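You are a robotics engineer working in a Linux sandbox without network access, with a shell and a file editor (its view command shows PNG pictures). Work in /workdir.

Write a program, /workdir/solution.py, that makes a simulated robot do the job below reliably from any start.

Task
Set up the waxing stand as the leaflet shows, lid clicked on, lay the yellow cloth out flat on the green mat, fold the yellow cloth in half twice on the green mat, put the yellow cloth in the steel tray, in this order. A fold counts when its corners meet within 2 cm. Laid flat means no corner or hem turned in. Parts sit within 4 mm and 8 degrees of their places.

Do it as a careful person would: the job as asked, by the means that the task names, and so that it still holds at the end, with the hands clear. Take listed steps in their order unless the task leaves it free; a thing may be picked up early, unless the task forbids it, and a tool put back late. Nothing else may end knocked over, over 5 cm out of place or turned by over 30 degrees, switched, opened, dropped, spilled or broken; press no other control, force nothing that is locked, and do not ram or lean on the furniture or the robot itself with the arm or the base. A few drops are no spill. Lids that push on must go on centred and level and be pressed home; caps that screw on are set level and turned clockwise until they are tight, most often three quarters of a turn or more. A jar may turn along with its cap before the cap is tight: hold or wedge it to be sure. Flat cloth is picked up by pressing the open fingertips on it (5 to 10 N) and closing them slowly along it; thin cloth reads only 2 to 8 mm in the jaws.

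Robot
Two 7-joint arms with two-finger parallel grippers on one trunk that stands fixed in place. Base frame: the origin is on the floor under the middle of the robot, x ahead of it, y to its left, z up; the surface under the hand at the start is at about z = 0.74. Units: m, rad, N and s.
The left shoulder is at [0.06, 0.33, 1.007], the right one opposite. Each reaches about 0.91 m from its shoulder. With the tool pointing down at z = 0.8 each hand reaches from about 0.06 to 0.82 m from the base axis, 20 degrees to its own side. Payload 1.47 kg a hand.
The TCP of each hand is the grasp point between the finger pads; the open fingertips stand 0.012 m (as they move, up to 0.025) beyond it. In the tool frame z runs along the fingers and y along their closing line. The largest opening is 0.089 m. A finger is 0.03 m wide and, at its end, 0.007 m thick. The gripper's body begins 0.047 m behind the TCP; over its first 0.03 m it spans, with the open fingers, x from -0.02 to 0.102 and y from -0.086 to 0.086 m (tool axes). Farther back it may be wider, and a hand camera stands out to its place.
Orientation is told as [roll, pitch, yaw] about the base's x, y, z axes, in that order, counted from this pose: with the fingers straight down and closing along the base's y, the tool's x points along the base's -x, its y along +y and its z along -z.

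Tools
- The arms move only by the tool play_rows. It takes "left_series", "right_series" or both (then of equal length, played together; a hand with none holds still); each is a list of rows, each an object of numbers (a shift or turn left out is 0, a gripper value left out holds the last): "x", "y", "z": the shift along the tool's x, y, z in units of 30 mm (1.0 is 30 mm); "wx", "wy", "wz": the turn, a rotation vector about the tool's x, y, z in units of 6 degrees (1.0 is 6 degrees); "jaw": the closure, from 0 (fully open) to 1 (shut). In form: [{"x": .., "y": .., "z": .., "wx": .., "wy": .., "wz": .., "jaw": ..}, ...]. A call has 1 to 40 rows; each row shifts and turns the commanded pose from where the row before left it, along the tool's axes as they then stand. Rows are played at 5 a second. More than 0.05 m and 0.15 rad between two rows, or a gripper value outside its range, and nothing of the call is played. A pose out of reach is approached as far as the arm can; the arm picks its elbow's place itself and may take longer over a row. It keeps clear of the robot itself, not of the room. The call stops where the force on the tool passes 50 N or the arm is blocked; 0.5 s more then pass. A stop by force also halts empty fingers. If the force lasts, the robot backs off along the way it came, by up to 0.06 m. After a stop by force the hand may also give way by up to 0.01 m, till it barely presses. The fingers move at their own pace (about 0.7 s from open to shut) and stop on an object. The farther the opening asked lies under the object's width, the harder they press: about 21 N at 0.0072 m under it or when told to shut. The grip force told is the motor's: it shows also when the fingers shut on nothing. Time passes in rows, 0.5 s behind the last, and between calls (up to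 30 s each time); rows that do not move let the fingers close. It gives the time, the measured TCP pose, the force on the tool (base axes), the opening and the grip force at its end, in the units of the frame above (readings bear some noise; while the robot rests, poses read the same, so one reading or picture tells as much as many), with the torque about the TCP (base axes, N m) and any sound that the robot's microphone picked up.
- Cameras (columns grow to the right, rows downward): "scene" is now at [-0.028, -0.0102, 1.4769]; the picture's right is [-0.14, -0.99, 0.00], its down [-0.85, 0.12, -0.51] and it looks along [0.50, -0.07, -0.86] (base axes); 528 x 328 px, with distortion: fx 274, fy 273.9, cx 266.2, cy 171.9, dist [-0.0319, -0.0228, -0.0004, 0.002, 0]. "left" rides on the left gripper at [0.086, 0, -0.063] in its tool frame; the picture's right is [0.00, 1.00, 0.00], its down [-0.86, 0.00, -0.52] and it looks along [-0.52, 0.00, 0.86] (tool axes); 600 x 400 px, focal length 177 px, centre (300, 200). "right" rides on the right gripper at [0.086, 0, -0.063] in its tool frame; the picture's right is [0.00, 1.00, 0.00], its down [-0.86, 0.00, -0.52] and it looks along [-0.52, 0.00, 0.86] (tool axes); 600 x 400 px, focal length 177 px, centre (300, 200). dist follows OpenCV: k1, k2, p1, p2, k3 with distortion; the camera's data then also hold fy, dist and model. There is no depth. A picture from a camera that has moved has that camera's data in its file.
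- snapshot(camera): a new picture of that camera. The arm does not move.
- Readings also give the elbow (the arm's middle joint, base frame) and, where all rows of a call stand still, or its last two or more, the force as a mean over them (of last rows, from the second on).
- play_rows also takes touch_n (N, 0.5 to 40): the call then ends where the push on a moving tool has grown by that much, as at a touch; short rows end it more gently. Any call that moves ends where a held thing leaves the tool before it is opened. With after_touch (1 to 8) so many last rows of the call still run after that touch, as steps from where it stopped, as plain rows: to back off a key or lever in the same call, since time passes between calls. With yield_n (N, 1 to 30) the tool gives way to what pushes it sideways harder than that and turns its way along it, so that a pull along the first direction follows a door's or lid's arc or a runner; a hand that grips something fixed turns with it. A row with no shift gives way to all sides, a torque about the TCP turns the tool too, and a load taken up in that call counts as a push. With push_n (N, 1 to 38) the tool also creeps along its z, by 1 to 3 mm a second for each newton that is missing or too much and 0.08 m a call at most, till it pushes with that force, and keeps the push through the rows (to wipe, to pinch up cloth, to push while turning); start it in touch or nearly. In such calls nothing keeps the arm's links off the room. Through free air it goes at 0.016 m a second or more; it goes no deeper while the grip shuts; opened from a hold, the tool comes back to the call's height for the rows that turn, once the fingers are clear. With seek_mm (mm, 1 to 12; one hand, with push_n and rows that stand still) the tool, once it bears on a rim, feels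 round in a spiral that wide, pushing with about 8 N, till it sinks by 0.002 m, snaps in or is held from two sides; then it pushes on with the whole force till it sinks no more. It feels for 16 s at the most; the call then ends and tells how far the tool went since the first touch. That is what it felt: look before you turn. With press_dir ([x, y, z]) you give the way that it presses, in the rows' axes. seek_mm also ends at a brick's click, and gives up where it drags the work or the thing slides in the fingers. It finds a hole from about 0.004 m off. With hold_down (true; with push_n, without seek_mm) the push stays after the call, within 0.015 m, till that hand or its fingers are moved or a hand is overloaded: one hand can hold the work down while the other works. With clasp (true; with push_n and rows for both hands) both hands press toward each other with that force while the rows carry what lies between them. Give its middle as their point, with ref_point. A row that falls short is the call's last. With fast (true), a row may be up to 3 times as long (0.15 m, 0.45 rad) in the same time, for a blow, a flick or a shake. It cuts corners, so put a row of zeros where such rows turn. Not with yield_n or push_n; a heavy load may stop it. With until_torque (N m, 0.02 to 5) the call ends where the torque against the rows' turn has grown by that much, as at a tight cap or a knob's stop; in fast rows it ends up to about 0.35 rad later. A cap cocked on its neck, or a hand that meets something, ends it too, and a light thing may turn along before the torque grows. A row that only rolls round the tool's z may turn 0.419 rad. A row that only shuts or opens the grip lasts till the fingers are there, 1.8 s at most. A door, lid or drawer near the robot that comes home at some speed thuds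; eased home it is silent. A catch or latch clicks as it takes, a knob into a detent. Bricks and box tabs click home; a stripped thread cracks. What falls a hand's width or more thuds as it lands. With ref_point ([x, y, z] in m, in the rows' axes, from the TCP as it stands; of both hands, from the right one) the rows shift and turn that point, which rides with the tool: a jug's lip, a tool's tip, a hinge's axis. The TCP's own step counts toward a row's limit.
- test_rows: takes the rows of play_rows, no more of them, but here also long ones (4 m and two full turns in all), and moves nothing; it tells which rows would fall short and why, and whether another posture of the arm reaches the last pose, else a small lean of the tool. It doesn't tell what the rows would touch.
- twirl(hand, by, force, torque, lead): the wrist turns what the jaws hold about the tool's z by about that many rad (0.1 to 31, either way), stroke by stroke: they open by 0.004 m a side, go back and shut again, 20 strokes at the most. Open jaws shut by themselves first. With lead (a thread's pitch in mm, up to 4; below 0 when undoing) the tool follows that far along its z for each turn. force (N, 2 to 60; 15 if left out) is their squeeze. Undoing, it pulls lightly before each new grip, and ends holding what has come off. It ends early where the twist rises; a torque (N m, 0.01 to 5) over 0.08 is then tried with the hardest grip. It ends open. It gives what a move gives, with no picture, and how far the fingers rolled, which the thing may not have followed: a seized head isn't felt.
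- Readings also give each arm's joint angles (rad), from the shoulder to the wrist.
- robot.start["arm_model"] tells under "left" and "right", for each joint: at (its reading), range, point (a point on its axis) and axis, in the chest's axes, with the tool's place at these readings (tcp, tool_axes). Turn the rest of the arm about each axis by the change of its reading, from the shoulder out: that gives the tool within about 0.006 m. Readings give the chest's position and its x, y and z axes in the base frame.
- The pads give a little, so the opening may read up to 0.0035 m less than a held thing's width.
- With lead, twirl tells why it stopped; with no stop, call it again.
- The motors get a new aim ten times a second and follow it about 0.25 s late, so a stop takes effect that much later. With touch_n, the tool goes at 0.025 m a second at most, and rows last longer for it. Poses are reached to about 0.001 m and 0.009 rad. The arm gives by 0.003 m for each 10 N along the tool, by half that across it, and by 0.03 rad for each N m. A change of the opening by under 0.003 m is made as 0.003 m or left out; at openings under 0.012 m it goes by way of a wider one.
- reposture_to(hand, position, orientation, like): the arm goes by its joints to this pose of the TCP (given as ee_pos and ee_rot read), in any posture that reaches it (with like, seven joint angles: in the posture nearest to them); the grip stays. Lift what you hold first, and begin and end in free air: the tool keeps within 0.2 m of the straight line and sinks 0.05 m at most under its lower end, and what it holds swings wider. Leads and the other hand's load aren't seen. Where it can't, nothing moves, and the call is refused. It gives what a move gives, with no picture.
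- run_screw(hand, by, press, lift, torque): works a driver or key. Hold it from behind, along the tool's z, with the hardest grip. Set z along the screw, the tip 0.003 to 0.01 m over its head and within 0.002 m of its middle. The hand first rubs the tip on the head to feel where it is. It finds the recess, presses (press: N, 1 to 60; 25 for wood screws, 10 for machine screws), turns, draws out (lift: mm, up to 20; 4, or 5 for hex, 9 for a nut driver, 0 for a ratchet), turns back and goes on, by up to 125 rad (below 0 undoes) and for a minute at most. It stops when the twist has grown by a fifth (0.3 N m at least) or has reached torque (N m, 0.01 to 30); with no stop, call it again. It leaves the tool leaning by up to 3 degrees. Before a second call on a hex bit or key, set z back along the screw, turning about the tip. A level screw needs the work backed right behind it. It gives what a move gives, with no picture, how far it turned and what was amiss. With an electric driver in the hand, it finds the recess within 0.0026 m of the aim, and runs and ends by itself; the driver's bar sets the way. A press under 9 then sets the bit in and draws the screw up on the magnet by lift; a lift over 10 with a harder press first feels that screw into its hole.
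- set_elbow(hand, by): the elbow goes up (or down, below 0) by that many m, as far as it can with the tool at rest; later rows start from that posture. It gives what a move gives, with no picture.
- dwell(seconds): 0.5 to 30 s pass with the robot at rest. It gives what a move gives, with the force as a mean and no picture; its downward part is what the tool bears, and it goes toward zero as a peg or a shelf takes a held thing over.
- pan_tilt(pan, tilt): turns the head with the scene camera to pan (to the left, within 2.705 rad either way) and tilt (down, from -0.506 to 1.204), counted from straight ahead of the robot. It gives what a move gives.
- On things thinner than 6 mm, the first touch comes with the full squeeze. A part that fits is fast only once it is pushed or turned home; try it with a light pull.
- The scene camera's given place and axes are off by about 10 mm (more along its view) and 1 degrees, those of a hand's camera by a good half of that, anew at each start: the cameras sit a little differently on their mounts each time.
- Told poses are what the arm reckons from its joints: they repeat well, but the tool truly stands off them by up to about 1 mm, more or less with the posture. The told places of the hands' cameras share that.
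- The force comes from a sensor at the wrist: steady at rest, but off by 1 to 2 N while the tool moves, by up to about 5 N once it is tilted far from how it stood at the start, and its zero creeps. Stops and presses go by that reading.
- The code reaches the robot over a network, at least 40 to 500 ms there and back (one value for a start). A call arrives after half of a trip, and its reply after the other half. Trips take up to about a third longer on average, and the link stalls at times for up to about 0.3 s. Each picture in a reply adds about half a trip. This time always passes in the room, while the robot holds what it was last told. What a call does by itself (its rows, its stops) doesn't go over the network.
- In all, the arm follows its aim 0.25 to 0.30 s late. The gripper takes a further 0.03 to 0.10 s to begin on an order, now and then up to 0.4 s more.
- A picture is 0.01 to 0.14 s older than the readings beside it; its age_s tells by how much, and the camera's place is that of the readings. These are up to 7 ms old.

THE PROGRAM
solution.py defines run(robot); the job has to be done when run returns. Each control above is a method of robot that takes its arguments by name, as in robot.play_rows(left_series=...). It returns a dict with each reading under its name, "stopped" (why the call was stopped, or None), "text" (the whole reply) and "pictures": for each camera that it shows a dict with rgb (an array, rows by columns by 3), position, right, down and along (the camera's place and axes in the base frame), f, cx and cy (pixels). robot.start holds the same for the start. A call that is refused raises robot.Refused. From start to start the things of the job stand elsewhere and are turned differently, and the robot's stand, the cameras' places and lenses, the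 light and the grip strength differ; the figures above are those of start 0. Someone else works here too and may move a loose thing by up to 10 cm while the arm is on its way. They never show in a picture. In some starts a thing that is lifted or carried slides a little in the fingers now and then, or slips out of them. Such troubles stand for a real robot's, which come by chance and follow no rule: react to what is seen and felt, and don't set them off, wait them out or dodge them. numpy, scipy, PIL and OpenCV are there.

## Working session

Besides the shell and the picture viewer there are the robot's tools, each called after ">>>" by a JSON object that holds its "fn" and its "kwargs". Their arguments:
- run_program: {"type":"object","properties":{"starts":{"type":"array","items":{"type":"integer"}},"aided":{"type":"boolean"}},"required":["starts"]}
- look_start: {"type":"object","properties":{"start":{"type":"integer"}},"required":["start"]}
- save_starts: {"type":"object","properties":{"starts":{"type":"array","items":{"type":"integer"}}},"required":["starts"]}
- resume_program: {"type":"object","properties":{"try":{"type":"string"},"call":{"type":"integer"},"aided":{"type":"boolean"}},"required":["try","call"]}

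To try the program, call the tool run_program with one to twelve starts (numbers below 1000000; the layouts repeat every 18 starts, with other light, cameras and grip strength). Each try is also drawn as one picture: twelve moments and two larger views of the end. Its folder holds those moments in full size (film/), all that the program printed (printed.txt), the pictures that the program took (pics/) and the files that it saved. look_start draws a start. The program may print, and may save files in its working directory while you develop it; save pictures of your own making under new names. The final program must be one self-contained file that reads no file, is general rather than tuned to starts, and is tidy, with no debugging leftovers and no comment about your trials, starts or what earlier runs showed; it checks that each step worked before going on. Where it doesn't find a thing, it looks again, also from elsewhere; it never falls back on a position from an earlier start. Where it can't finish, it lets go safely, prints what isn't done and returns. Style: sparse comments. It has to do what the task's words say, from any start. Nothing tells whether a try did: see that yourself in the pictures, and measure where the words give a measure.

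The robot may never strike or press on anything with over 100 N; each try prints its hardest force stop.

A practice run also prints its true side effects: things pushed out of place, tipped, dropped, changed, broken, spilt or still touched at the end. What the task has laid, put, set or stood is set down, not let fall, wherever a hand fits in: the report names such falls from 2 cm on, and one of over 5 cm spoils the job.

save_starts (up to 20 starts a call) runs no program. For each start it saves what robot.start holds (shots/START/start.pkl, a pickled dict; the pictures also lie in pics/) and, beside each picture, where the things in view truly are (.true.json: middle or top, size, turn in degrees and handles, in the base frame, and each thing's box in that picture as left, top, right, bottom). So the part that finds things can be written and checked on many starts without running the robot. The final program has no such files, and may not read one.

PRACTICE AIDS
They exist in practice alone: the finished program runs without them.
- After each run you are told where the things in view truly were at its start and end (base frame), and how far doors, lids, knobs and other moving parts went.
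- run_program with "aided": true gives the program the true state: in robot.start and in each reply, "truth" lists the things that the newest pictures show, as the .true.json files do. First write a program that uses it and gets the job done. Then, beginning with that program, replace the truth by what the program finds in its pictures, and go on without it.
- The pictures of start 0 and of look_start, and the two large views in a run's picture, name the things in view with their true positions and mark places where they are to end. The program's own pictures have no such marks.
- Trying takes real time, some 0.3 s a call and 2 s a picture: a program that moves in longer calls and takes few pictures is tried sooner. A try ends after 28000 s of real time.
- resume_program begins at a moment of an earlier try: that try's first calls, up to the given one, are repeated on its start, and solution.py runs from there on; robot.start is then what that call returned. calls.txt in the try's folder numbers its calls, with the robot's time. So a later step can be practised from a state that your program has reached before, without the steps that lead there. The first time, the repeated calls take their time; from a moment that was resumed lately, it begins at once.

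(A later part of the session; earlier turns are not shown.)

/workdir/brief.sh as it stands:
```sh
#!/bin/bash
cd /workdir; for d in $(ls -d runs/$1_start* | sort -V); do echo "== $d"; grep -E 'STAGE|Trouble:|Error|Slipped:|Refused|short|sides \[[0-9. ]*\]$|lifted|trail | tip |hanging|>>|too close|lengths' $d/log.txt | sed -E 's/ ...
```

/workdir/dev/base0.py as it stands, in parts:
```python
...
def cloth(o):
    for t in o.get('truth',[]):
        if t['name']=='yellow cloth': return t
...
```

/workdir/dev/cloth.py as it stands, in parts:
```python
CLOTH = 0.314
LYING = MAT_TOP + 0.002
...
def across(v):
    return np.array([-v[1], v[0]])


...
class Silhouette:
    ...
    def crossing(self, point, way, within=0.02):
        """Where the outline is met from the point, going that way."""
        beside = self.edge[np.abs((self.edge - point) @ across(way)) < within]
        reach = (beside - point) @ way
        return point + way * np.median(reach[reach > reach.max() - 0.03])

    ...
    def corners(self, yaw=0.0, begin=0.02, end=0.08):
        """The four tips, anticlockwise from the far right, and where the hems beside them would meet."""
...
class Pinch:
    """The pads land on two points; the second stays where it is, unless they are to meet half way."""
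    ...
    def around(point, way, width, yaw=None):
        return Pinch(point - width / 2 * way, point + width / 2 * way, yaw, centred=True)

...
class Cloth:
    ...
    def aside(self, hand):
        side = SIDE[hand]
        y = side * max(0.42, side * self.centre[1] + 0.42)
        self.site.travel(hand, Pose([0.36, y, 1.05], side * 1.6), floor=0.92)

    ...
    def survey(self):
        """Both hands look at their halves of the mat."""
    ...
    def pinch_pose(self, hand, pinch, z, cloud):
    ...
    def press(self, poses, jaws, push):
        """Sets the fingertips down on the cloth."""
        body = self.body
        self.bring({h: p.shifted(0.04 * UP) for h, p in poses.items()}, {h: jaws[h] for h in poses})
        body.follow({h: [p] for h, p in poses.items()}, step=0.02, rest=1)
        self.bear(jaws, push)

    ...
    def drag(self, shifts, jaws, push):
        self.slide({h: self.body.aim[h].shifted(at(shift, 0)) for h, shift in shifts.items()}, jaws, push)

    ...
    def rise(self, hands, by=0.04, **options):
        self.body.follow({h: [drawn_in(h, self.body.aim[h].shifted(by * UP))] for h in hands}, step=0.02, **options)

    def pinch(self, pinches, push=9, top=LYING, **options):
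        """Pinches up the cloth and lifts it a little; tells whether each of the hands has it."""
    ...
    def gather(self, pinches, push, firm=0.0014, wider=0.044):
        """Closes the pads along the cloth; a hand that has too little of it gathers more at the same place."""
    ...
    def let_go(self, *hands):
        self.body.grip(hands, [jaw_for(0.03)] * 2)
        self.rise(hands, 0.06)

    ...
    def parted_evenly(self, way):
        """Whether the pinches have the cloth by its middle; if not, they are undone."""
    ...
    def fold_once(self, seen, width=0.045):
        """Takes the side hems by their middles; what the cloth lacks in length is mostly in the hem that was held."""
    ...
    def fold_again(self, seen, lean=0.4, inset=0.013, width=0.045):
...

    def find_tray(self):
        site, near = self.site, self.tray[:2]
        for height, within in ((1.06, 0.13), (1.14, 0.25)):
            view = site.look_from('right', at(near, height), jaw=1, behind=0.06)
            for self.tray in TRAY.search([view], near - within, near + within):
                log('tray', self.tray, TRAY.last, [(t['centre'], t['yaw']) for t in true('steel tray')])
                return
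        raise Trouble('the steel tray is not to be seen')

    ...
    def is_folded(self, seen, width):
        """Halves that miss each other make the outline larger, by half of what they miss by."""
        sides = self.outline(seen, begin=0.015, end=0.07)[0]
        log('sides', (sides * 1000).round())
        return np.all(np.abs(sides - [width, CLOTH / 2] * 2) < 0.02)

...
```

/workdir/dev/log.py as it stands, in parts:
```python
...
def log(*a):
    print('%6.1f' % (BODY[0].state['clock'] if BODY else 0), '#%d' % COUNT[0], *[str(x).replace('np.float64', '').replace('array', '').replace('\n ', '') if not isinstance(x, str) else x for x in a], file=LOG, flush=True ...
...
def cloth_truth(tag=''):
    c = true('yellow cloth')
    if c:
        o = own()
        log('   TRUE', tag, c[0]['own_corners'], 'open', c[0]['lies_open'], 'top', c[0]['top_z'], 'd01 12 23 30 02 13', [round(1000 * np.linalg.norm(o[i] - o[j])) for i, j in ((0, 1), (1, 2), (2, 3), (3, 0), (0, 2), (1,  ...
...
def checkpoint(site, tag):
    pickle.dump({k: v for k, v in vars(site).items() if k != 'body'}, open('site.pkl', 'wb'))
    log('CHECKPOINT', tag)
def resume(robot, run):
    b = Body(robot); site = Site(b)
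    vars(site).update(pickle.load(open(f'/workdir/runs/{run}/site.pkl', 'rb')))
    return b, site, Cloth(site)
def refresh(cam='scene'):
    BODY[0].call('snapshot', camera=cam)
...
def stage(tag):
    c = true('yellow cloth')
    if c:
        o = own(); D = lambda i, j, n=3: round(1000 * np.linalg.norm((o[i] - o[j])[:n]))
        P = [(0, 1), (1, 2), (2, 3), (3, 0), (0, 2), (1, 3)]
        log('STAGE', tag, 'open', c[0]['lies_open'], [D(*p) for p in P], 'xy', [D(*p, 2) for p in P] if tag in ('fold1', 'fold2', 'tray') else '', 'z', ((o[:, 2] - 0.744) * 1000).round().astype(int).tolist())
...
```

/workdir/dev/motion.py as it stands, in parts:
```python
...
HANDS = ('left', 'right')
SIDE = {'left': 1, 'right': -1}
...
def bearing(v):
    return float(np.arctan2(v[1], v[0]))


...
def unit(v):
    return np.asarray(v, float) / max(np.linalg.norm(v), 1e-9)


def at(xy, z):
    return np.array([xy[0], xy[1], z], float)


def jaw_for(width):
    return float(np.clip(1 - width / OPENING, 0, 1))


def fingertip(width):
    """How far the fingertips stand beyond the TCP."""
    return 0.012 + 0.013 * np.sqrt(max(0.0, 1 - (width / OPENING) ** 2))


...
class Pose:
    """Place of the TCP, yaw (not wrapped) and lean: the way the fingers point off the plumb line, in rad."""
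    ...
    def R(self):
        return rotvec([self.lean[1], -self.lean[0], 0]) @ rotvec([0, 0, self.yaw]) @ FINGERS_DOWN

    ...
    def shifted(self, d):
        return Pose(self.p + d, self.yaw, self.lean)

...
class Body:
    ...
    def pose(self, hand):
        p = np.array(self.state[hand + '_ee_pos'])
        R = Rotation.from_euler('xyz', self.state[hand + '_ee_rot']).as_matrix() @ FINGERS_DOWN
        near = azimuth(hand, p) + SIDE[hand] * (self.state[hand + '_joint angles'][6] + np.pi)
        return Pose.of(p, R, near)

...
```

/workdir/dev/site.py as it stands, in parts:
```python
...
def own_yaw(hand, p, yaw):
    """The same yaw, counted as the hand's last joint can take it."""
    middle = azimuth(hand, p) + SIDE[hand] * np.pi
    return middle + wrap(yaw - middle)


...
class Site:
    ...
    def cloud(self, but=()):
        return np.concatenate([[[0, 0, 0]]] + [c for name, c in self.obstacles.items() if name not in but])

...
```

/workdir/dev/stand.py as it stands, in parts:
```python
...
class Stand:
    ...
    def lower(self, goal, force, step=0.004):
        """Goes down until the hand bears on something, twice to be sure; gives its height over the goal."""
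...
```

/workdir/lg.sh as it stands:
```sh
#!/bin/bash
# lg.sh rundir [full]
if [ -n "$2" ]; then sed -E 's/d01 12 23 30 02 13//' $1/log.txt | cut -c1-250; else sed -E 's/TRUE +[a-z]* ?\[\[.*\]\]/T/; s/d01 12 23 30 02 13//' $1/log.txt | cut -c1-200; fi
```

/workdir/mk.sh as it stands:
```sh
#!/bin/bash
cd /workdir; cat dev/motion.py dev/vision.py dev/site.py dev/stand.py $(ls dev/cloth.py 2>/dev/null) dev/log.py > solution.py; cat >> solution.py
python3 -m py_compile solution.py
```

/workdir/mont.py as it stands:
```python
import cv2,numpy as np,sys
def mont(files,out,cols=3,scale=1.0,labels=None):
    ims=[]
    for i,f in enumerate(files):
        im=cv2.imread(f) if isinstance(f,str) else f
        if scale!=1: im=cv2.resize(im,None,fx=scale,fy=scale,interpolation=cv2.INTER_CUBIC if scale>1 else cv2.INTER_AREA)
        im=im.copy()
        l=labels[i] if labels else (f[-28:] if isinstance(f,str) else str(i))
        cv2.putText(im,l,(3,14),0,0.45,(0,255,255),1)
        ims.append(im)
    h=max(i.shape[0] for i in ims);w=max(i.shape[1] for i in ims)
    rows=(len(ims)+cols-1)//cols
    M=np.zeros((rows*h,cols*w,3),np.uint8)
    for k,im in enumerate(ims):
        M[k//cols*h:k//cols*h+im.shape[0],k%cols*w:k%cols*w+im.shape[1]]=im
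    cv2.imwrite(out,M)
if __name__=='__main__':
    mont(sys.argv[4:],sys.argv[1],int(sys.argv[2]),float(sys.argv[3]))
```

```bash
cd /workdir; diff dev/cloth_v6.py dev/cloth.py | head -220; ./brief.sh 096 | cut -c1-420
```

```text
3c3
< CLOTH = 0.316
---
> CLOTH = 0.314
7c7
< TWISTS = [1.3, 1.8, 0.8, 1.31]
---
> TWISTS = (-1.75, 0.8, -2.3, 1.4, -1.5)
130c130
<         self.tray, self.pinched = None, {}
---
>         self.tray, self.whereabouts, self.pinched, self.rounds = None, None, {}, 7
152a153
>             self.whereabouts = seen.centre
314a316
>         site.park(*HANDS)
324c326
<         site, point = self.site, self.find()
---
>         site, point = self.site, self.find() if self.whereabouts is None else self.whereabouts
342c344
<     def take_heap(self):
---
>     def take_tip(self, favoured=(0, 0)):
343a346,349
>         def merit(tip):
>             reach = np.linalg.norm(tip - SHOULDER['right'][:2])
>             return np.linalg.norm(tip - middle) + tip @ favoured - 3 * max(0, reach - 0.74, 0.3 - reach)
> 
347,348c353,354
<             tip, inward = seen.tip(max(seen.edge - middle, key=np.linalg.norm), 0.06)
<             place = tip + (0.038 + 0.012 * attempt) * inward
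---
>             tip, inward = max((seen.tip(heading(a), 0.06) for a in np.arange(0, 6.2, np.pi / 12)), key=lambda t: merit(t[0]))
>             place = tip + (0.038 + 0.01 * attempt) * inward
349a356,357
>             if abs(outside) > 0.04:
>                 place, along = place + 0.005 * inward, turned(inward, np.pi / 4)
352,353c360
<             if self.pinch({'right': Pinch.around(place, along if abs(outside) < 0.04 else across(inward), 0.044, yaw)},
<                           top=TABLE + 0.03, firm=0.0018, wider=0.06 if outside > 0.04 else 0.04):
---
>             if self.pinch({'right': Pinch.around(place, along, 0.044, yaw)}, top=TABLE + 0.03, firm=0.0018):
364c371
<         yaw = np.clip(wrap(yaw + np.pi) - np.pi, azimuth('right', start) - 5.9, -1.0)
---
>         yaw = np.clip(wrap(yaw + np.pi) - np.pi, azimuth('right', start) - 5.9, azimuth('right', end) - 0.25)
368a376
>         self.whereabouts = end[:2] + [0, 0.18]
415c423,424
<             self.carry({h: [swung(p, [roll, 0])] for h, (p,) in self.pair(begin + 0.1, top, gap, yaws).items()}, rest=4); cloth_truth('rolled')
---
>             rolled = self.pair(begin + 0.12 * roll, top, gap, yaws)
>             self.carry({h: [drawn_in(h, swung(p, [roll, 0]))] for h, (p,) in rolled.items()}, rest=4); cloth_truth('rolled')
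422c431
<     def open_up(self):
---
>     def open_up(self, regrip):
426,427c435,440
<         inward = self.take_heap()
<         flaps_beneath = self.body.aim['right'].yaw + np.pi / 2 - bearing(inward)
---
>         inward = self.take_tip()
>         if regrip:
>             self.trail(self.body.aim['right'].yaw)
>             self.let_go('right')
>             inward = self.take_tip((0, 1))
>         face_up = self.body.aim['right'].yaw + np.pi / 2 - bearing(inward)
429c442
<             tail = self.trail(flaps_beneath + twist)
---
>             tail = self.trail(face_up + twist)
439c452
<         self.lay(0.19 * end, -0.11 * end, 0.26, 0.36, {'left': np.pi / 2 + turn, 'right': self.body.aim['right'].yaw}, 0.8 * (end < 0))
---
>         self.lay(0.19 * end, -0.11 * end, 0.26, 0.36, {'left': np.pi / 2 + turn, 'right': self.body.aim['right'].yaw}, -ROLL[0] * end)
447,454c460
<     def spread(self, seen):
<         """Lifts the cloth by the two corners at one end and lays it down again."""
<         if not self.pinch({h: self.corner_pinch(h, seen, [self.end, side])[0] for h, side in SIDE.items()}):
<             return False
<         self.lay_flat()
<         return True
< 
<     def lay_flat(self, push=8, width=0.046):
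---
>     def lay_flat(self):
457,458c463,464
<         stop = end * (CLOTH / 2 - FLAP - 0.018)
<         gap = self.lay(-0.19 * end, stop - 0.04 * end, CLOTH - FLAP, CLOTH - 0.024, yaws)
---
>         stop = end * (CLOTH / 2 - FLAP - 0.034)
>         gap = self.lay(-0.2 * end, stop - 0.04 * end, CLOTH - FLAP, CLOTH - 0.022, yaws)
465c471,477
<         self.bear({h: 1 for h in HANDS}, push); cloth_truth('down')
---
>         jaws = self.unpinch(HANDS, np.array([end, 0]))
>         self.drag({h: np.array([0.012 * end, side * 0.003]) for h, side in SIDE.items()}, {h: [jaws] * 4 for h in HANDS}, 8)
>         self.rise(HANDS)
> 
>     def unpinch(self, hands, outward=np.zeros(2), push=8, width=0.068):
>         """Opens the pads along the cloth, so that they draw the ridge flat; only the outward one moves, if there is one."""
>         self.bear({h: 1 for h in hands}, push); cloth_truth('down')
467,468c479,480
<             jaws = np.linspace(jaw_for(max(begin, 0.012)), jaw_for(opening), 5)
<             self.drag({h: np.array([end * (opening - begin) / 2, 0]) for h in HANDS}, {h: jaws for h in HANDS}, push)
---
>             jaws = np.linspace(jaw_for(max(begin, 0.012)), jaw_for(opening), 5 if opening < 0.03 else 9)
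>             self.drag({h: outward * (opening - begin) / 2 for h in hands}, {h: jaws for h in hands}, push)
470c482
<                 self.level_pads({h: jaws[-1] for h in HANDS}, push)
---
>                 self.level_pads({h: jaws[-1] for h in hands}, push)
472,473c484
<         self.drag({h: np.array([0.022 * end, side * 0.004]) for h, side in SIDE.items()}, {h: jaws[[-1] * 5] for h in HANDS}, push)
<         self.rise(HANDS)
---
>         return jaws[-1]
479d489
<         other = HANDS[hand == 'left']
482c492
<             self.aside(other)
---
>             self.aside(HANDS[hand == 'left'])
489,497c499,514
<         """Draws out the hem where it falls most short of the square."""
<         meets = seen.corners()[1]
<         a, b = meets[[0, 1] if self.end > 0 else [2, 3]]
<         outward = -across(unit(b - a))
<         point = seen.crossing((a + b) / 2, outward, 0.012)
<         short = CLOTH - (point - seen.crossing(point, -outward)) @ outward
<         log('smooth', point, round(short, 4))
<         self.iron(point, outward, np.clip(short + 0.008, 0.012, 0.035))
<         return True
---
>         """Draws out the hem that was held wherever the cloth falls short of its length."""
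>         tried = np.zeros(5)
>         for _ in range(5):
>             a, b = seen.corners()[1][[0, 1] if self.end > 0 else [2, 3]]
>             outward = -across(unit(b - a))
>             points = [seen.crossing(p, outward, 0.01) for p in np.linspace(a + 0.05 * (b - a), b + 0.05 * (a - b), 5)]
>             short = np.array([CLOTH - (p - seen.crossing(p, -outward, 0.01)) @ outward for p in points])
>             due = short * [1, 0.7, 0.7, 0.7, 1] - 0.008 * tried
>             worst = due.argmax()
>             log('short', (short * 1000).round(), worst)
>             if due[worst] < 0.008:
>                 break
>             self.iron(points[worst], outward, np.clip(short[worst] + 0.01, 0.016, 0.036))
>             tried[worst] += 1
>             seen = self.survey(); stage('iron')
>         return seen
505c522
<         log('  lengths', hand, (np.array(lengths) * 1000).round())
---
>         log('  lengths', hand, (np.array(lengths) * 1000).round()); cloth_truth()
508,509c525,526
<     def even_out(self, way, wanted):
<         """Gathers more cloth from the longer side, till the pinches part it as wanted."""
---
>     def parted_evenly(self, way):
>         """Whether the pinches have the cloth by its middle; if not, they are undone."""
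511,517c528,533
<         for _ in range(3):
<             off = {h: self.surplus(h, way, side * outward) - wanted for h, side in SIDE.items()}
<             again = {h: Pinch.around(self.fingertips(h) + o / 2 * way, way, abs(o) + 0.014) for h, o in off.items() if 0.005 < abs(o) < 0.05}
<             if not again:
<                 break
<             self.close_again(again, 7)
<         return self.holding(*HANDS)
---
>         if not any(abs(self.surplus(h, way, side * outward)) > 0.017 for h, side in SIDE.items()):
>             return True
>         self.body.follow({h: [self.pinched[h].shifted(0.003 * UP)] for h in HANDS}, step=0.01)
>         self.unpinch(HANDS)
>         self.rise(HANDS)
>         return False
542,545c558,562
<     def fold_once(self, seen, offset=0.007):
<         """The far half goes below and is left a little longer, so that its hem can be pinched afterwards."""
<         meets = seen.corners()[1]
<         middles = {'left': (meets[1] + meets[2]) / 2, 'right': (meets[0] + meets[3]) / 2}
---
>     def fold_once(self, seen, width=0.045):
>         """Takes the side hems by their middles; what the cloth lacks in length is mostly in the hem that was held."""
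>         meets, middles = seen.corners()[1], {}
>         for hand, (far, near) in (('left', meets[[1, 2]]), ('right', meets[[0, 3]])):
>             middles[hand] = (far + near) / 2 + 0.3 * self.end * (CLOTH * unit(far - near) - (far - near))
547,549c564,567
<         ahead, surplus = -across(left), offset + 0.0015
<         if not (self.pinch({h: Pinch.around(middles[h] - side * 0.014 * left - surplus / 2 * ahead, ahead, 0.04, side * 1.57)
<                             for h, side in SIDE.items()}) and self.even_out(ahead, surplus)):
---
>         ahead = -across(left)
>         pinches = {h: Pinch.around(seen.crossing(middles[h], side * left) - side * 0.014 * left, ahead, width, side * np.pi / 2)
>                    for h, side in SIDE.items()}
>         if not (self.pinch(pinches) and self.parted_evenly(ahead)):
554c572
<     def fold_again(self, seen, lean=0.4, inset=0.002, width=0.044):
---
>     def fold_again(self, seen, lean=0.4, inset=0.013, width=0.045):
558,559c576,577
<         ahead, middle = -across(left), (hem + fold) / 2
<         hem, fold = seen.crossing(middle, -ahead), seen.crossing(middle, ahead)
---
>         ahead = -across(left)
>         hem, fold = seen.crossing(hem, -ahead), seen.crossing(fold, ahead)
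562c580
<         pinches = {h: Pinch.around(p, left, width, SIDE[h] * np.pi) for h, p in ((near, hem), (far, fold - 0.013 * ahead))}
---
>         pinches = {h: Pinch.around(p, left, width, SIDE[h] * np.pi) for h, p in ((near, hem + inset * ahead), (far, fold - inset * ahead))}
564,566c582,584
<         poses = {near: edge.shifted(-(fingertip(width) + 0.003) * edge.R[:, 2]), far: self.pinch_pose(far, pinches[far], LYING + 0.004, self.site.cloud())}
<         self.press(poses, {h: jaw_for(width) for h in HANDS}, 7)
<         if not (self.gather(pinches, 7) and self.even_out(-left, 0.002)):
---
>         poses = {near: edge.shifted(-(fingertip(width) + 0.004) * edge.R[:, 2]), far: self.pinch_pose(far, pinches[far], LYING + 0.006, self.site.cloud())}
>         self.press(poses, {h: jaw_for(width) for h in HANDS}, 8)
>         if not (self.gather(pinches, 8) and self.parted_evenly(left)):
568c586
<         self.fold(-left, middle - 0.08 * left)
== runs/096_start0
#4 
   * variant 0.95 0.047;lifted [21];#16 trail -3.62 -4.59;tip True [84 68];lifted [21];hanging 0.349;tip True [148 144];#51    >> play_rows ['stopped in row 3 (right hand): the held thing left the tool; the commanded pose is now the measured one'];lifted [23];#52 
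   * slipped open_up the cloth slipped out of the fingers;#60 survey 0.324 True blunt [35. 13. 28. 32.] sides [157.  36. 242. 244.];#60 
   * open_up open 0.32 [41 86 237 207 49 212];
== runs/096_start1
#5 
   * variant 1.3 0.032;lifted [88];#18 trail -2.76 -4.25;tip True [104 148];lifted [21];hanging 0.359;tip True [148 144];lifted [21];hanging 0.292;#73    >> play_rows ['stopped in row 2 (right hand): the held thing left the tool; the commanded pose is now the measured one'];#76 survey 0.955 True blunt [ 2.  3.  6. 10.] sides [314. 288. 312. 298.];#76 
   * open_up open 0.95 [315 291 315 298 433 429];#86 survey 0.967 True blunt [2. 3. 5. 7.] sides [313. 289. 312. 298.];#86 
   * smooth open 0.96 [316 291 315 297 434 429];
== runs/096_start2
#4 
   * variant 1.65 0.047;lifted [2];#15 trail -2.84 -3.88;tip False [64 144];#24 trail -3.88 -3.73;tip False [68 140];#33 trail -3.73 -4.73;tip True [80 128];lifted [2];hanging 0.345;tip True [120 80];lifted [36];#70 
   * slipped open_up the hands are in the way of each other;#77 survey 0.334 True blunt [ 7.  6. 18. 12.] sides [271. 114. 163. 219.];#77 
   * open_up open 0.32 [177 163 246 202 45 290];
== runs/096_start3
#4 
   * variant 0.95 0.047;lifted [2];#14 trail -3.03 -4.59;tip False [8 8];#23 trail -4.59 -3.74;tip False [8 108];#32 trail -3.74 -4.74;tip False [60 120];#41 trail -4.74 -4.23;tip False [64 132];lifted [25];hanging 0.35;tip True [88 148];lifted [25];hanging 0.286;#101    >> play_rows ['stopped in row 2 (right hand): the held thing left the tool; the commanded pose is now the measured one'];#104 survey 0.924 True blun
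   * open_up open 0.91 [304 284 312 309 437 417];#112 survey 0.934 True blunt [3. 5. 6. 4.] sides [310. 285. 297. 307.];#112 
   * smooth open 0.91 [297 287 312 309 436 416];
== runs/096_start8
#4 
   * variant 1.3 0.047;lifted [21];#16 trail -2.83 -4.23;tip True [80 140];#30    >> play_rows ['stopped in row 3 (left hand): the held thing left the tool; the commanded pose is now the measured one'];lifted [0.0];lifted [21];hanging 0.354;tip True [88 148];lifted [21];hanging 0.292;#81    >> play_rows ['stopped in row 2 (right hand): the held thing left the tool; the commanded pose is now the measured one'];#84 sur
   * open_up open 0.93 [315 299 315 297 431 437];#95 survey 0.957 True blunt [6. 2. 5. 5.] sides [312. 296. 313. 293.];#95 
   * smooth open 0.95 [317 300 315 297 431 438];
== runs/096_start9
#4 
   * variant 1.65 0.032;lifted [2];#15 trail -3.27 -3.88;tip False [100 88];#24 trail -3.88 -3.73;tip False [8 8];#33 trail -3.73 -4.73;tip False [8 8];#42 trail -4.73 -4.22;tip False [8 8];lifted [2];hanging 0.354;tip True [128 148];lifted [2];hanging 0.292;#103    >> play_rows ['stopped in row 2 (left hand): the held thing left the tool; the commanded pose is now the measured one'];#106 survey 0.961 True blunt [ 9.
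   * open_up open 0.94 [310 308 310 311 436 441];#117 survey 0.968 True blunt [ 9. 11.  3.  4.] sides [304. 309. 309. 308.];#117 
   * smooth open 0.95 [311 305 311 311 435 441];
== runs/096_start10
#4 
   * variant 0.95 0.047;lifted [2];#15 trail -3.15 -4.58;tip False [8 8];#24 trail -4.58 -3.73;tip False [8 8];#33 trail -3.73 -4.73;tip False [20 8];#42 trail -4.73 -4.22;tip False [12 8];lifted [2];hanging 0.342;tip True [108 120];lifted [2];hanging 0.292;#102 survey 0.842 True blunt [4. 3. 8. 7.] sides [308. 232. 312. 291.];#102 
   * open_up open 0.82 [202 312 280 311 405 379];#111 survey 0.841 True blunt [5. 3. 2. 6.] sides [308. 224. 303. 289.];#111 
   * smooth open 0.83 [202 304 282 311 400 378];
== runs/096_start11
#5 
   * variant 1.3 0.047;lifted [21];#18 trail -2.72 -4.26;tip True [148 108];lifted [23];hanging 0.36;tip True [100 140];lifted [21];hanging 0.292;#77    >> play_rows ['stopped in row 2 (right hand): the held thing left the tool; the commanded pose is now the measured one'];#80 survey 0.944 True blunt [ 4.  3. 13.  8.] sides [318. 291. 310. 299.];#80 
   * open_up open 0.92 [308 295 317 302 434 430];#89 survey 0.954 True blunt [ 4.  2. 14.  6.] sides [318. 300. 298. 301.];#89 
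   * smooth open 0.93 [296 305 317 304 433 431];
== runs/096_start12
#5 
   * variant 1.65 0.047;lifted [19];#16 trail -2.53 -3.9;tip False [72 120];#25 trail -3.9 -3.75;tip True [84 104];lifted [19];hanging 0.342;tip True [116 144];lifted [17];hanging 0.292;#84    >> play_rows ['stopped in row 2 (left hand): the held thing left the tool; the commanded pose is now the measured one'];#87 survey 0.938 True blunt [4. 1. 2. 5.] sides [315. 298. 313. 299.];#87 
   * open_up open 0.93 [314 295 315 301 431 436];#96 survey 0.955 True blunt [4. 1. 2. 2.] sides [315. 298. 313. 298.];#96 
   * smooth open 0.95 [313 294 315 298 429 434];
== runs/096_start13
#4 
   * variant 0.95 0.032;lifted [23];#16 trail -3.5 -4.61;tip False [8 8];#25 trail -4.61 -3.76;tip False [8 8];#34 trail -3.76 -4.76;tip True [84 136];lifted [2];hanging 0.36;tip True [148 148];lifted [2];hanging 0.291;#95    >> play_rows ['stopped in row 2 (right hand): the held thing left the tool; the commanded pose is now the measured one'];#98 survey 0.962 True blunt [8. 3. 6. 4.] sides [316. 298. 299. 307.];#98
   * open_up open 0.95 [298 317 310 298 427 437];#109 survey 0.97 True blunt [8. 3. 6. 4.] sides [316. 298. 299. 306.];#109 
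   * smooth open 0.96 [299 317 310 298 427 438];
== runs/096_start15
#4 
   * variant 1.3 0.047;lifted [2];#16 trail -3.3 -4.23;tip False [8 8];#25 trail -4.23 -3.73;tip False [72 120];#34 trail -3.73 -4.73;tip True [100 136];lifted [2];hanging 0.36;tip True [92 148];lifted [2];hanging 0.292;#92    >> play_rows ['stopped in row 2 (left hand): the held thing left the tool; the commanded pose is now the measured one'];#95 survey 0.952 True blunt [2. 1. 6. 6.] sides [315. 305. 315. 289.];#95
   * open_up open 0.94 [315 299 313 292 425 437];#100    >> play_rows ['stopped in row 2 (right hand): the held thing left the tool; the commanded pose is now the measured one'];#103 survey 0.975 True blunt [2. 0. 4. 4.] sides [314. 306. 315. 291.];#103 
   * smooth open 0.96 [317 301 313 293 427 439];
== runs/096_start17
#4 
   * variant 1.65 0.047;lifted [24];#16 trail -2.88 -3.91;tip True [144 64];lifted [2];hanging 0.346;tip True [104 144];lifted [2];hanging 0.292;#81    >> play_rows ['stopped in row 2 (left hand): the held thing left the tool; the commanded pose is now the measured one'];#84 survey 0.917 True blunt [ 4.  3.  9. 11.] sides [310. 292. 306. 290.];#84 
   * open_up open 0.91 [295 300 313 296 429 423];#94 survey 0.917 True blunt [ 4.  3. 10. 11.] sides [310. 290. 306. 290.];#94 
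   * smooth open 0.91 [294 300 313 296 428 423];
```

```bash
cd /workdir; ./lg.sh runs/098_start2 1 | sed -n '/STAGE iron/,$p' | tail -50; python3 sr.py 3 1.3 098_2:-2 098_9:-2 098_0:-2
```

```text
 183.9 #93 STAGE iron open 0.95 [311, 306, 313, 316, 439, 442] xy  z [0, 0, 0, 0]
 183.9 #93 short [13. 17. 15.  9.  2.] 0
 194.1 #97   imbalance [0.47] [(7.8)]
 195.6 #98   imbalance [-0.46] [(8.1)]
 197.1 #99   imbalance [-0.45] [(8.2)]
 198.5 #100   imbalance [0.1] [(8.0)]
 204.9 #105 survey 0.971 True blunt [ 3.  3. 10.  5.] sides [311. 308. 303. 309.]
 204.9 #105    TRUE  [[0.679, 0.206, 0.744], [0.367, 0.187, 0.744], [0.384, -0.119, 0.744], [0.697, -0.109, 0.744]] open 0.96 top 0.759  [313, 306, 313, 316, 439, 443]
 204.9 #105 STAGE iron open 0.96 [313, 306, 313, 316, 439, 443] xy  z [0, 0, 0, 0]
 204.9 #105 short [11. 15. 14.  9.  2.] 1
 215.3 #109   imbalance [0.04] [(8.3)]
 221.7 #114 survey 0.971 True blunt [3. 2. 9. 5.] sides [311. 310. 299. 309.]
 221.7 #114    TRUE  [[0.679, 0.206, 0.744], [0.365, 0.182, 0.744], [0.384, -0.119, 0.744], [0.697, -0.109, 0.744]] open 0.95 top 0.756  [315, 302, 313, 316, 439, 441]
 221.7 #114 STAGE iron open 0.95 [315, 302, 313, 316, 439, 441] xy  z [0, 0, 0, 0]
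 221.7 #114 short [ 8. 15. 13.  8.  2.] 3
 228.7 #117   imbalance [0.31 0.11] [(7.9), (9.5)]
 230.1 #118   imbalance [0.04 0.14] [(9.8), (9.3)]
 239.0 #119 pinched [(([0.5225, 0.1821, 0.7683]), ([ 0., -0.]), 0.002), (([ 0.54  , -0.0981,  0.7689]), ([-0.,  0.]), 0.0044)]
 240.2 #120 lifted [0.002, 0.002]
 240.2 #120    TRUE  [[0.665, 0.207, 0.744], [0.38, 0.189, 0.744], [0.395, -0.123, 0.744], [0.682, -0.11, 0.744]] open 0.89 top 0.763  [286, 312, 287, 317, 426, 425]
 240.2 #121   lengths left [138. 142.]
 240.2 #121    TRUE  [[0.665, 0.207, 0.744], [0.38, 0.189, 0.744], [0.395, -0.123, 0.744], [0.682, -0.11, 0.744]] open 0.89 top 0.763  [286, 312, 287, 317, 426, 425]
 240.2 #122   lengths right [138. 143.]
 240.2 #122    TRUE  [[0.665, 0.207, 0.744], [0.38, 0.189, 0.744], [0.395, -0.123, 0.744], [0.682, -0.11, 0.744]] open 0.89 top 0.763  [286, 312, 287, 317, 426, 425]
 245.9 #125    TRUE hang [[0.356, 0.18, 0.767], [0.356, 0.18, 0.769], [0.374, -0.135, 0.769], [0.375, -0.131, 0.769]] open 0.09 top 0.924  [2, 316, 4, 312, 316, 312]
 250.3 #127    TRUE down [[0.411, 0.186, 0.744], [0.413, 0.186, 0.745], [0.43, -0.129, 0.745], [0.432, -0.128, 0.744]] open 0.49 top 0.761  [2, 315, 2, 315, 316, 315]
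 256.3 #132 survey 0.511 True blunt [4. 6. 5. 3.] sides [311. 156. 313. 156.]
 256.3 #132    TRUE  [[0.411, 0.186, 0.744], [0.412, 0.186, 0.745], [0.43, -0.129, 0.745], [0.432, -0.128, 0.744]] open 0.5 top 0.752  [1, 316, 2, 315, 316, 315]
 256.3 #132 STAGE fold1 open 0.5 [1, 316, 2, 315, 316, 315] xy [1, 316, 2, 315, 316, 315] z [0, 1, 1, 0]
 256.3 #132 sides [313. 163. 318. 160.]
 256.3 #132 fold 2 [0.4158 0.0294] [0.571  0.0386] right
 269.4 #136   imbalance [ 0.6  -0.02] [(8.0), (8.2)]
 270.8 #137   imbalance [-0.07 -0.14] [(8.8), (8.2)]
 279.7 #138 pinched [(([0.4361, 0.0311, 0.773 ]), ([0.4 , 0.03]), 0.0056), (([0.561 , 0.0379, 0.7689]), ([ 0.01, -0.  ]), 0.0075)]
 281.5 #139 lifted [0.002, 0.002]
 281.5 #139    TRUE  [[0.415, 0.187, 0.745], [0.414, 0.169, 0.744], [0.418, -0.101, 0.744], [0.436, -0.129, 0.748]] open 0.48 top 0.768  [18, 270, 34, 317, 288, 299]
 281.5 #140   lengths left [157. 165.]
 281.5 #140    TRUE  [[0.415, 0.187, 0.745], [0.414, 0.169, 0.744], [0.418, -0.101, 0.744], [0.436, -0.129, 0.748]] open 0.48 top 0.768  [18, 270, 34, 317, 288, 299]
 281.5 #141   lengths right [156. 164.]
 281.5 #141    TRUE  [[0.415, 0.187, 0.745], [0.414, 0.169, 0.744], [0.418, -0.101, 0.744], [0.436, -0.129, 0.748]] open 0.48 top 0.767  [18, 270, 34, 317, 288, 299]
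 287.6 #145    TRUE hang [[0.492, 0.085, 0.744], [0.411, 0.15, 0.772], [0.405, 0.148, 0.777], [0.502, 0.076, 0.744]] open 0.11 top 0.929  [108, 8, 125, 13, 112, 121]
 292.8 #148    TRUE down [[0.496, 0.094, 0.744], [0.421, 0.092, 0.744], [0.404, 0.082, 0.744], [0.503, 0.075, 0.744]] open 0.27 top 0.783  [75, 20, 99, 20, 93, 84]
 308.1 #155 survey 0.296 True blunt [10. 15.  1.  4.] sides [145. 191. 153. 149.]
 308.1 #155    TRUE  [[0.498, 0.098, 0.744], [0.419, 0.084, 0.745], [0.406, 0.082, 0.744], [0.503, 0.075, 0.744]] open 0.29 top 0.781  [80, 13, 97, 24, 93, 84]
 308.1 #155 STAGE fold2 open 0.29 [80, 13, 97, 24, 93, 84] xy [80, 13, 97, 24, 93, 84] z [0, 1, 0, 0]
 308.1 #155 sides [151. 200. 159. 149.]
```

View /workdir/v/a.png

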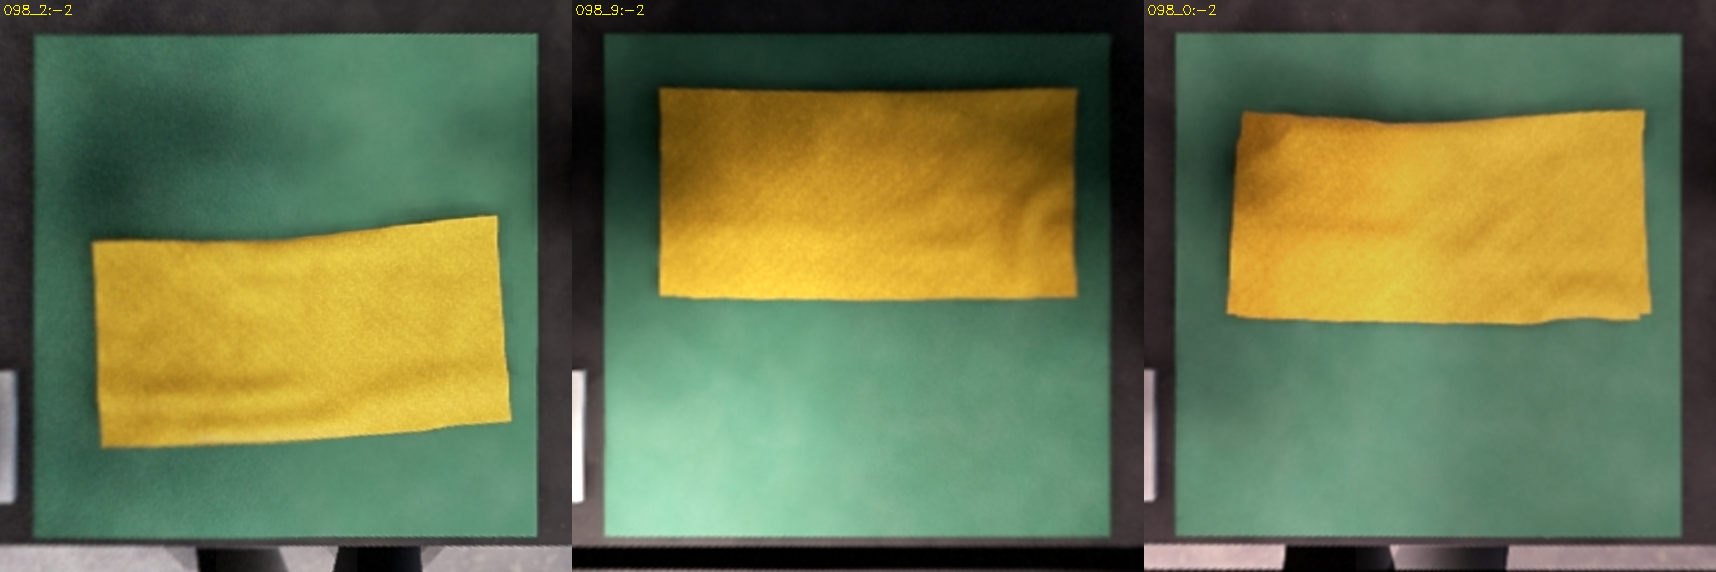

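```bash
cd /workdir; cp dev/cloth.py dev/cloth_v7.py; python3 - <<'E'
import re
s=open('dev/cloth.py').read()
a=s.index("    def fold_again("); b=s.index("    def find_tray(")
s=s[:a]+'''    def fold_again(self, seen, lean=0.4, width=0.035, back=0.011):
        """Pads take only the layer they bear on. So the upper hem is pushed back, and the pads' edges land on the lower."""
        body, jaw = self.body, jaw_for(width)
        meets = seen.corners(begin=0.015, end=0.07)[1]
        hem, fold = (meets[2] + meets[3]) / 2, (meets[0] + meets[1]) / 2
        left = unit(meets[1] + meets[2] - meets[0] - meets[3])
        ahead = -across(left)
        hem, fold = seen.crossing(hem, -ahead), seen.crossing(fold, ahead)
        near, far = HANDS if fold[1] < 0 and fold[0] > 0.6 or fold[1] < -0.15 else HANDS[::-1]
        log('fold 2', hem, fold, near)
        pinches = {h: Pinch.around(p, left, width, SIDE[h] * np.pi) for h, p in ((near, hem), (far, fold - 0.006 * ahead))}

        def edge_at(inset):
            edge = Pose(at(hem + (inset + 0.015 * np.cos(lean)) * ahead, LYING + 0.015 * np.sin(lean)), own_yaw(near, hem, bearing(ahead)), lean * ahead)
            return edge.shifted(-(fingertip(width) + 0.004) * edge.R[:, 2])

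        self.press({near: edge_at(0.014)}, {near: jaw}, 6)
        log('top', body.pose(near).p - edge_at(0.014).p)
        self.drag({near: back * ahead}, {near: [jaw] * 5}, 6)
        self.rise([near], 0.012)
        refresh(near); cloth_truth('pushed')
        poses = {near: edge_at(INSET[0]), far: self.pinch_pose(far, pinches[far], LYING + 0.006, self.site.cloud())}
        self.press(poses, {h: jaw for h in HANDS}, 8)
        log('low', body.pose(near).p - edge_at(INSET[0]).p); refresh(near)
        if not (self.gather(pinches, 8) and self.parted_evenly(left)):
            return False
        self.fold(-left, (hem + fold) / 2 - 0.08 * left)
        return True

'''+s[b:]
s=s.replace("def fold_once(self, seen, width=0.045)","def fold_once(self, seen, width=0.035)")
s+="INSET = [0.001]\n"
open('dev/cloth.py','w').write(s)
E
cat > dev/run_x.py <<'E'
@guarded
def run(robot):
    b,site,c=resume(robot,'098_start9'); checkpoint(site,'')
    seen=c.survey()
    c.fold_again(seen)
    seen=c.survey(); stage('fold2'); c.is_folded(seen,CLOTH/2)
E
./mk.sh < dev/run_x.py; grep -n "STAGE" runs/098_start9/log.txt | cut -c1-150; head -3 runs/098_start9/calls.txt; tail -2 runs/098_start9/calls.txt
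```

```text
3:  13.7 #4 STAGE roll 0.8
46: 159.5 #82 STAGE open_up open 0.99 [314, 315, 316, 314, 447, 443] xy  z [0, 0, 0, 1]
61: 192.4 #100 STAGE fold1 open 0.51 [319, 1, 316, 4, 320, 315] xy [319, 1, 316, 4, 320, 315] z [1, 0, 0, 2]
78: 240.3 #121 STAGE fold2 open 0.27 [62, 111, 18, 32, 50, 93] xy [62, 111, 18, 32, 50, 93] z [0, 0, 0, 0]
1 1.4 s play_rows
2 6.8 s play_rows
3 8.1 s set_elbow
120 240.4 s snapshot
121 240.5 s snapshot
```

>>> {"fn": "resume_program", "kwargs": {"try": "098_start9", "call": 100, "aided": true}}

```text
start 9: the program ran to its end; ended at 262 s after 38 calls; force stops 0; side effects: none; picture: runs/099_start9/film.png
truly, at the start (base frame, m): wax pot middle [0.485, 0.148, 0.769], turned -152.0 degrees; felt dauber middle [0.293, 0.392, 0.777], turned 164.0 degrees; billet rest middle [0.426, 0.244, 0.767], turned 126.0 degrees; billet rest middle [0.558, 0.216, 0.767], turned 167.0 degrees; sample billet middle [0.392, 0.393, 0.752], turned 78.0 degrees; pot lid middle [0.371, 0.15, 0.748], turned 165.0 degrees; yellow cloth middle [0.448, -0.466, 0.763], its own corners [[0.429, -0.427, 0.745], [0.38, -0.544, 0.774], [0.447, -0.49, 0.774], [0.566, -0.39, 0.741]], 28% lying open; green mat top [0.385, -0.105, 0.743], turned -90.0 degrees; leaflet middle [0.729, 0.172, 0.873], turned -80.0 degrees; steel tray middle [0.418, -0.461, 0.752], turned -98.0 degrees
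truly, at the end (base frame, m): wax pot middle [0.485, 0.148, 0.769], turned -152.0 degrees; felt dauber middle [0.293, 0.392, 0.777], turned 164.0 degrees; billet rest middle [0.426, 0.244, 0.767], turned 126.0 degrees; billet rest middle [0.558, 0.216, 0.767], turned 167.0 degrees; sample billet middle [0.392, 0.393, 0.752], turned 78.0 degrees; pot lid middle [0.371, 0.15, 0.748], turned 165.0 degrees; yellow cloth middle [0.477, -0.111, 0.752], its own corners [[0.476, -0.103, 0.744], [0.472, -0.043, 0.744], [0.377, -0.049, 0.745], [0.381, -0.051, 0.744]], 29% lying open; green mat top [0.385, -0.105, 0.743], turned -90.0 degrees; wax tray top [0.418, -0.461, 0.744], turned -98.0 degrees; steel tray middle [0.418, -0.461, 0.752], turned -98.0 degrees; leaflet middle [0.729, 0.172, 0.873], turned -80.0 degrees
```

```bash
cd /workdir; ./lg.sh runs/099_start9 1; ls runs/099_start9/pics
```

```text
 192.6 #0 CHECKPOINT 
 194.3 #3 survey 0.534 True blunt [4. 3. 4. 2.] sides [320. 158. 318. 158.]
 194.3 #3    TRUE  [[0.377, -0.274, 0.745], [0.378, 0.045, 0.744], [0.377, 0.046, 0.744], [0.378, -0.27, 0.746]] open 0.51 top 0.751  [319, 1, 316, 4, 320, 315]
 194.3 #3 fold 2 [ 0.3731 -0.113 ] [ 0.5361 -0.1125] right
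 202.5 #6 top [-0.0004  0.0006 -0.0037]
 205.3 #9    TRUE pushed [[0.377, -0.274, 0.745], [0.378, 0.044, 0.744], [0.378, 0.044, 0.745], [0.378, -0.267, 0.746]] open 0.51 top 0.752  [318, 1, 311, 7, 318, 311]
 214.9 #13 low [ 0.0025 -0.0001 -0.0049]
 214.9 #14   imbalance [-1.  -0.1] [(7.9), (7.5)]
 216.5 #15   imbalance [ 0.56 -0.24] [(6.8), (8.7)]
 217.9 #16   imbalance [ 0.05 -0.32] [(7.0), (8.9)]
 219.3 #17   imbalance [0.11 0.25] [(7.0), (8.7)]
 220.7 #18   imbalance [0.17 0.42] [(7.2), (8.8)]
 231.8 #20 pinched [(([ 0.3807, -0.111 ,  0.7718]), ([ 0.4, -0. ]), 0.0017), (([ 0.5312, -0.1141,  0.7693]), ([ 0.01, -0.01]), 0.0081)]
 233.5 #21 lifted [0.0017, 0.0017]
 233.5 #21    TRUE  [[0.383, -0.27, 0.745], [0.386, 0.044, 0.744], [0.383, 0.031, 0.744], [0.384, -0.254, 0.747]] open 0.47 top 0.769  [314, 13, 285, 16, 301, 298]
 233.5 #22   lengths left [156. 151.]
 233.5 #22    TRUE  [[0.383, -0.27, 0.745], [0.386, 0.044, 0.744], [0.383, 0.031, 0.744], [0.384, -0.254, 0.747]] open 0.47 top 0.769  [314, 13, 285, 16, 301, 298]
 233.5 #23   lengths right [149. 160.]
 233.5 #23    TRUE  [[0.383, -0.27, 0.745], [0.386, 0.044, 0.744], [0.383, 0.031, 0.744], [0.384, -0.254, 0.747]] open 0.47 top 0.769  [314, 13, 285, 16, 301, 298]
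 240.2 #27    TRUE hang [[0.479, -0.106, 0.744], [0.466, -0.048, 0.744], [0.374, 0.004, 0.768], [0.381, 0.005, 0.771]] open 0.13 top 0.926  [59, 108, 8, 151, 154, 104]
 246.1 #30    TRUE down [[0.476, -0.103, 0.744], [0.472, -0.043, 0.744], [0.378, -0.048, 0.745], [0.381, -0.051, 0.744]] open 0.28 top 0.783  [60, 94, 4, 108, 112, 91]
 250.4 #32    elbow right -0.14 play_rows
 260.4 #35    elbow right -0.1 play_rows
 261.7 #38 survey 0.313 True blunt [ 8. 11.  3.  3.] sides [161. 205. 156. 153.]
 261.7 #38    TRUE  [[0.476, -0.103, 0.744], [0.472, -0.043, 0.744], [0.377, -0.049, 0.745], [0.381, -0.051, 0.744]] open 0.29 top 0.781  [60, 95, 5, 108, 113, 91]
 261.7 #38 STAGE fold2 open 0.29 [60, 95, 5, 108, 113, 91] xy [60, 95, 4, 108, 113, 91] z [0, 0, 1, 0]
 261.7 #38 sides [175. 215. 161. 152.]
126_right.json
126_right.png
128_left.json
128_left.png
129_right.json
129_right.png
136_right.json
136_right.png
142_right.json
142_right.png
151_left.json
151_left.png
152_right.json
152_right.png
157_right.json
157_right.png
168_left.json
168_left.png
169_right.json
169_right.png
```

```bash
cd /workdir; cat mont.py crop.py | head -40; python3 - <<'E'
import cv2,numpy as np
from mont import mont
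d='runs/099_start9/pics/'
ims=[]
for f in ('136_right','142_right','152_right'):
    im=cv2.imread(d+f+'.png')[120:330,170:430].astype(float); im=np.clip(im*220/np.percentile(im,97),0,255).astype(np.uint8)
    ims.append(cv2.resize(im,None,fx=2.4,fy=2.4,interpolation=cv2.INTER_CUBIC))
mont(ims,'v/a.png',3,1.0,['pushed','landed','pinched'])
E
```

```text
import cv2,numpy as np,sys
def mont(files,out,cols=3,scale=1.0,labels=None):
    ims=[]
    for i,f in enumerate(files):
        im=cv2.imread(f) if isinstance(f,str) else f
        if scale!=1: im=cv2.resize(im,None,fx=scale,fy=scale,interpolation=cv2.INTER_CUBIC if scale>1 else cv2.INTER_AREA)
        im=im.copy()
        l=labels[i] if labels else (f[-28:] if isinstance(f,str) else str(i))
        cv2.putText(im,l,(3,14),0,0.45,(0,255,255),1)
        ims.append(im)
    h=max(i.shape[0] for i in ims);w=max(i.shape[1] for i in ims)
    rows=(len(ims)+cols-1)//cols
    M=np.zeros((rows*h,cols*w,3),np.uint8)
    for k,im in enumerate(ims):
        M[k//cols*h:k//cols*h+im.shape[0],k%cols*w:k%cols*w+im.shape[1]]=im
    cv2.imwrite(out,M)
if __name__=='__main__':
    mont(sys.argv[4:],sys.argv[1],int(sys.argv[2]),float(sys.argv[3]))
import sys,glob,cv2
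from mont import mont
# crop.py N cols [x0 y0 x1 y1 scale]
n,cols=int(sys.argv[1]),int(sys.argv[2])
box=list(map(int,sys.argv[3:7])) if len(sys.argv)>6 else [150,100,450,330]
sc=float(sys.argv[7]) if len(sys.argv)>7 else 1.5
d=sys.argv[8] if len(sys.argv)>8 else sorted(glob.glob('runs/*'))[-1]
fs=sorted(glob.glob(d+'/pics/*.png'))[-n:]
mont([cv2.imread(f)[box[1]:box[3],box[0]:box[2]] for f in fs],'v/a.png',cols,sc,[f[-14:] for f in fs])
```

View /workdir/v/a.png

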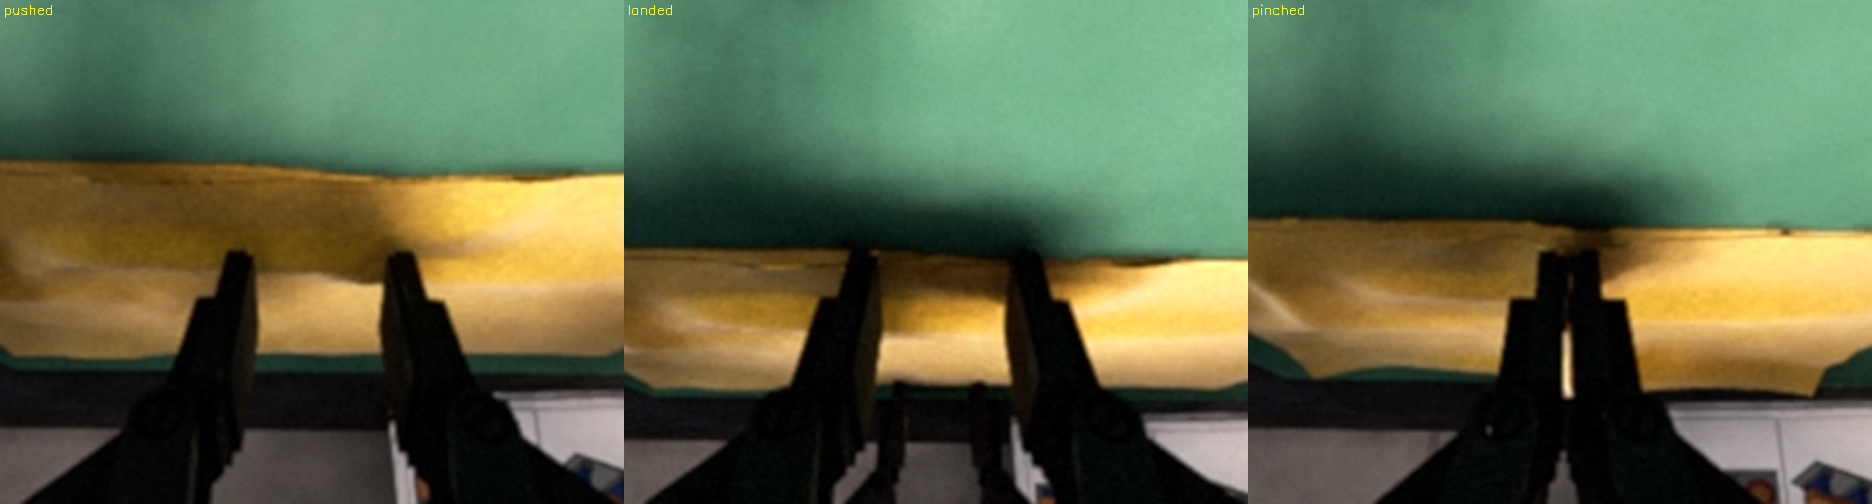

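```bash
cd /workdir; cat > dev/run_x.py <<'E'
@guarded
def run(robot):
    b,site,c=resume(robot,'098_start9'); checkpoint(site,'')
    seen=c.survey()
    meets = seen.corners(begin=0.015, end=0.07)[1]
    hem=(meets[2] + meets[3]) / 2; ahead=np.array([1.,0]); left=across(ahead)
    hem=seen.crossing(hem,-ahead)
    c.aside('left')
    for dy,push in ((-0.09,30),(0.09,18),(0,4)):
        p=Pinch.around(hem+0.012*ahead+dy*left,left,0.035,0)
        c.pinch({'right':p},push=push,top=LYING+0.002,firm=0)
        refresh('right'); cloth_truth('push %d'%push)
        c.let_go('right')
E
./mk.sh < dev/run_x.py
```

```text
(no output)
```

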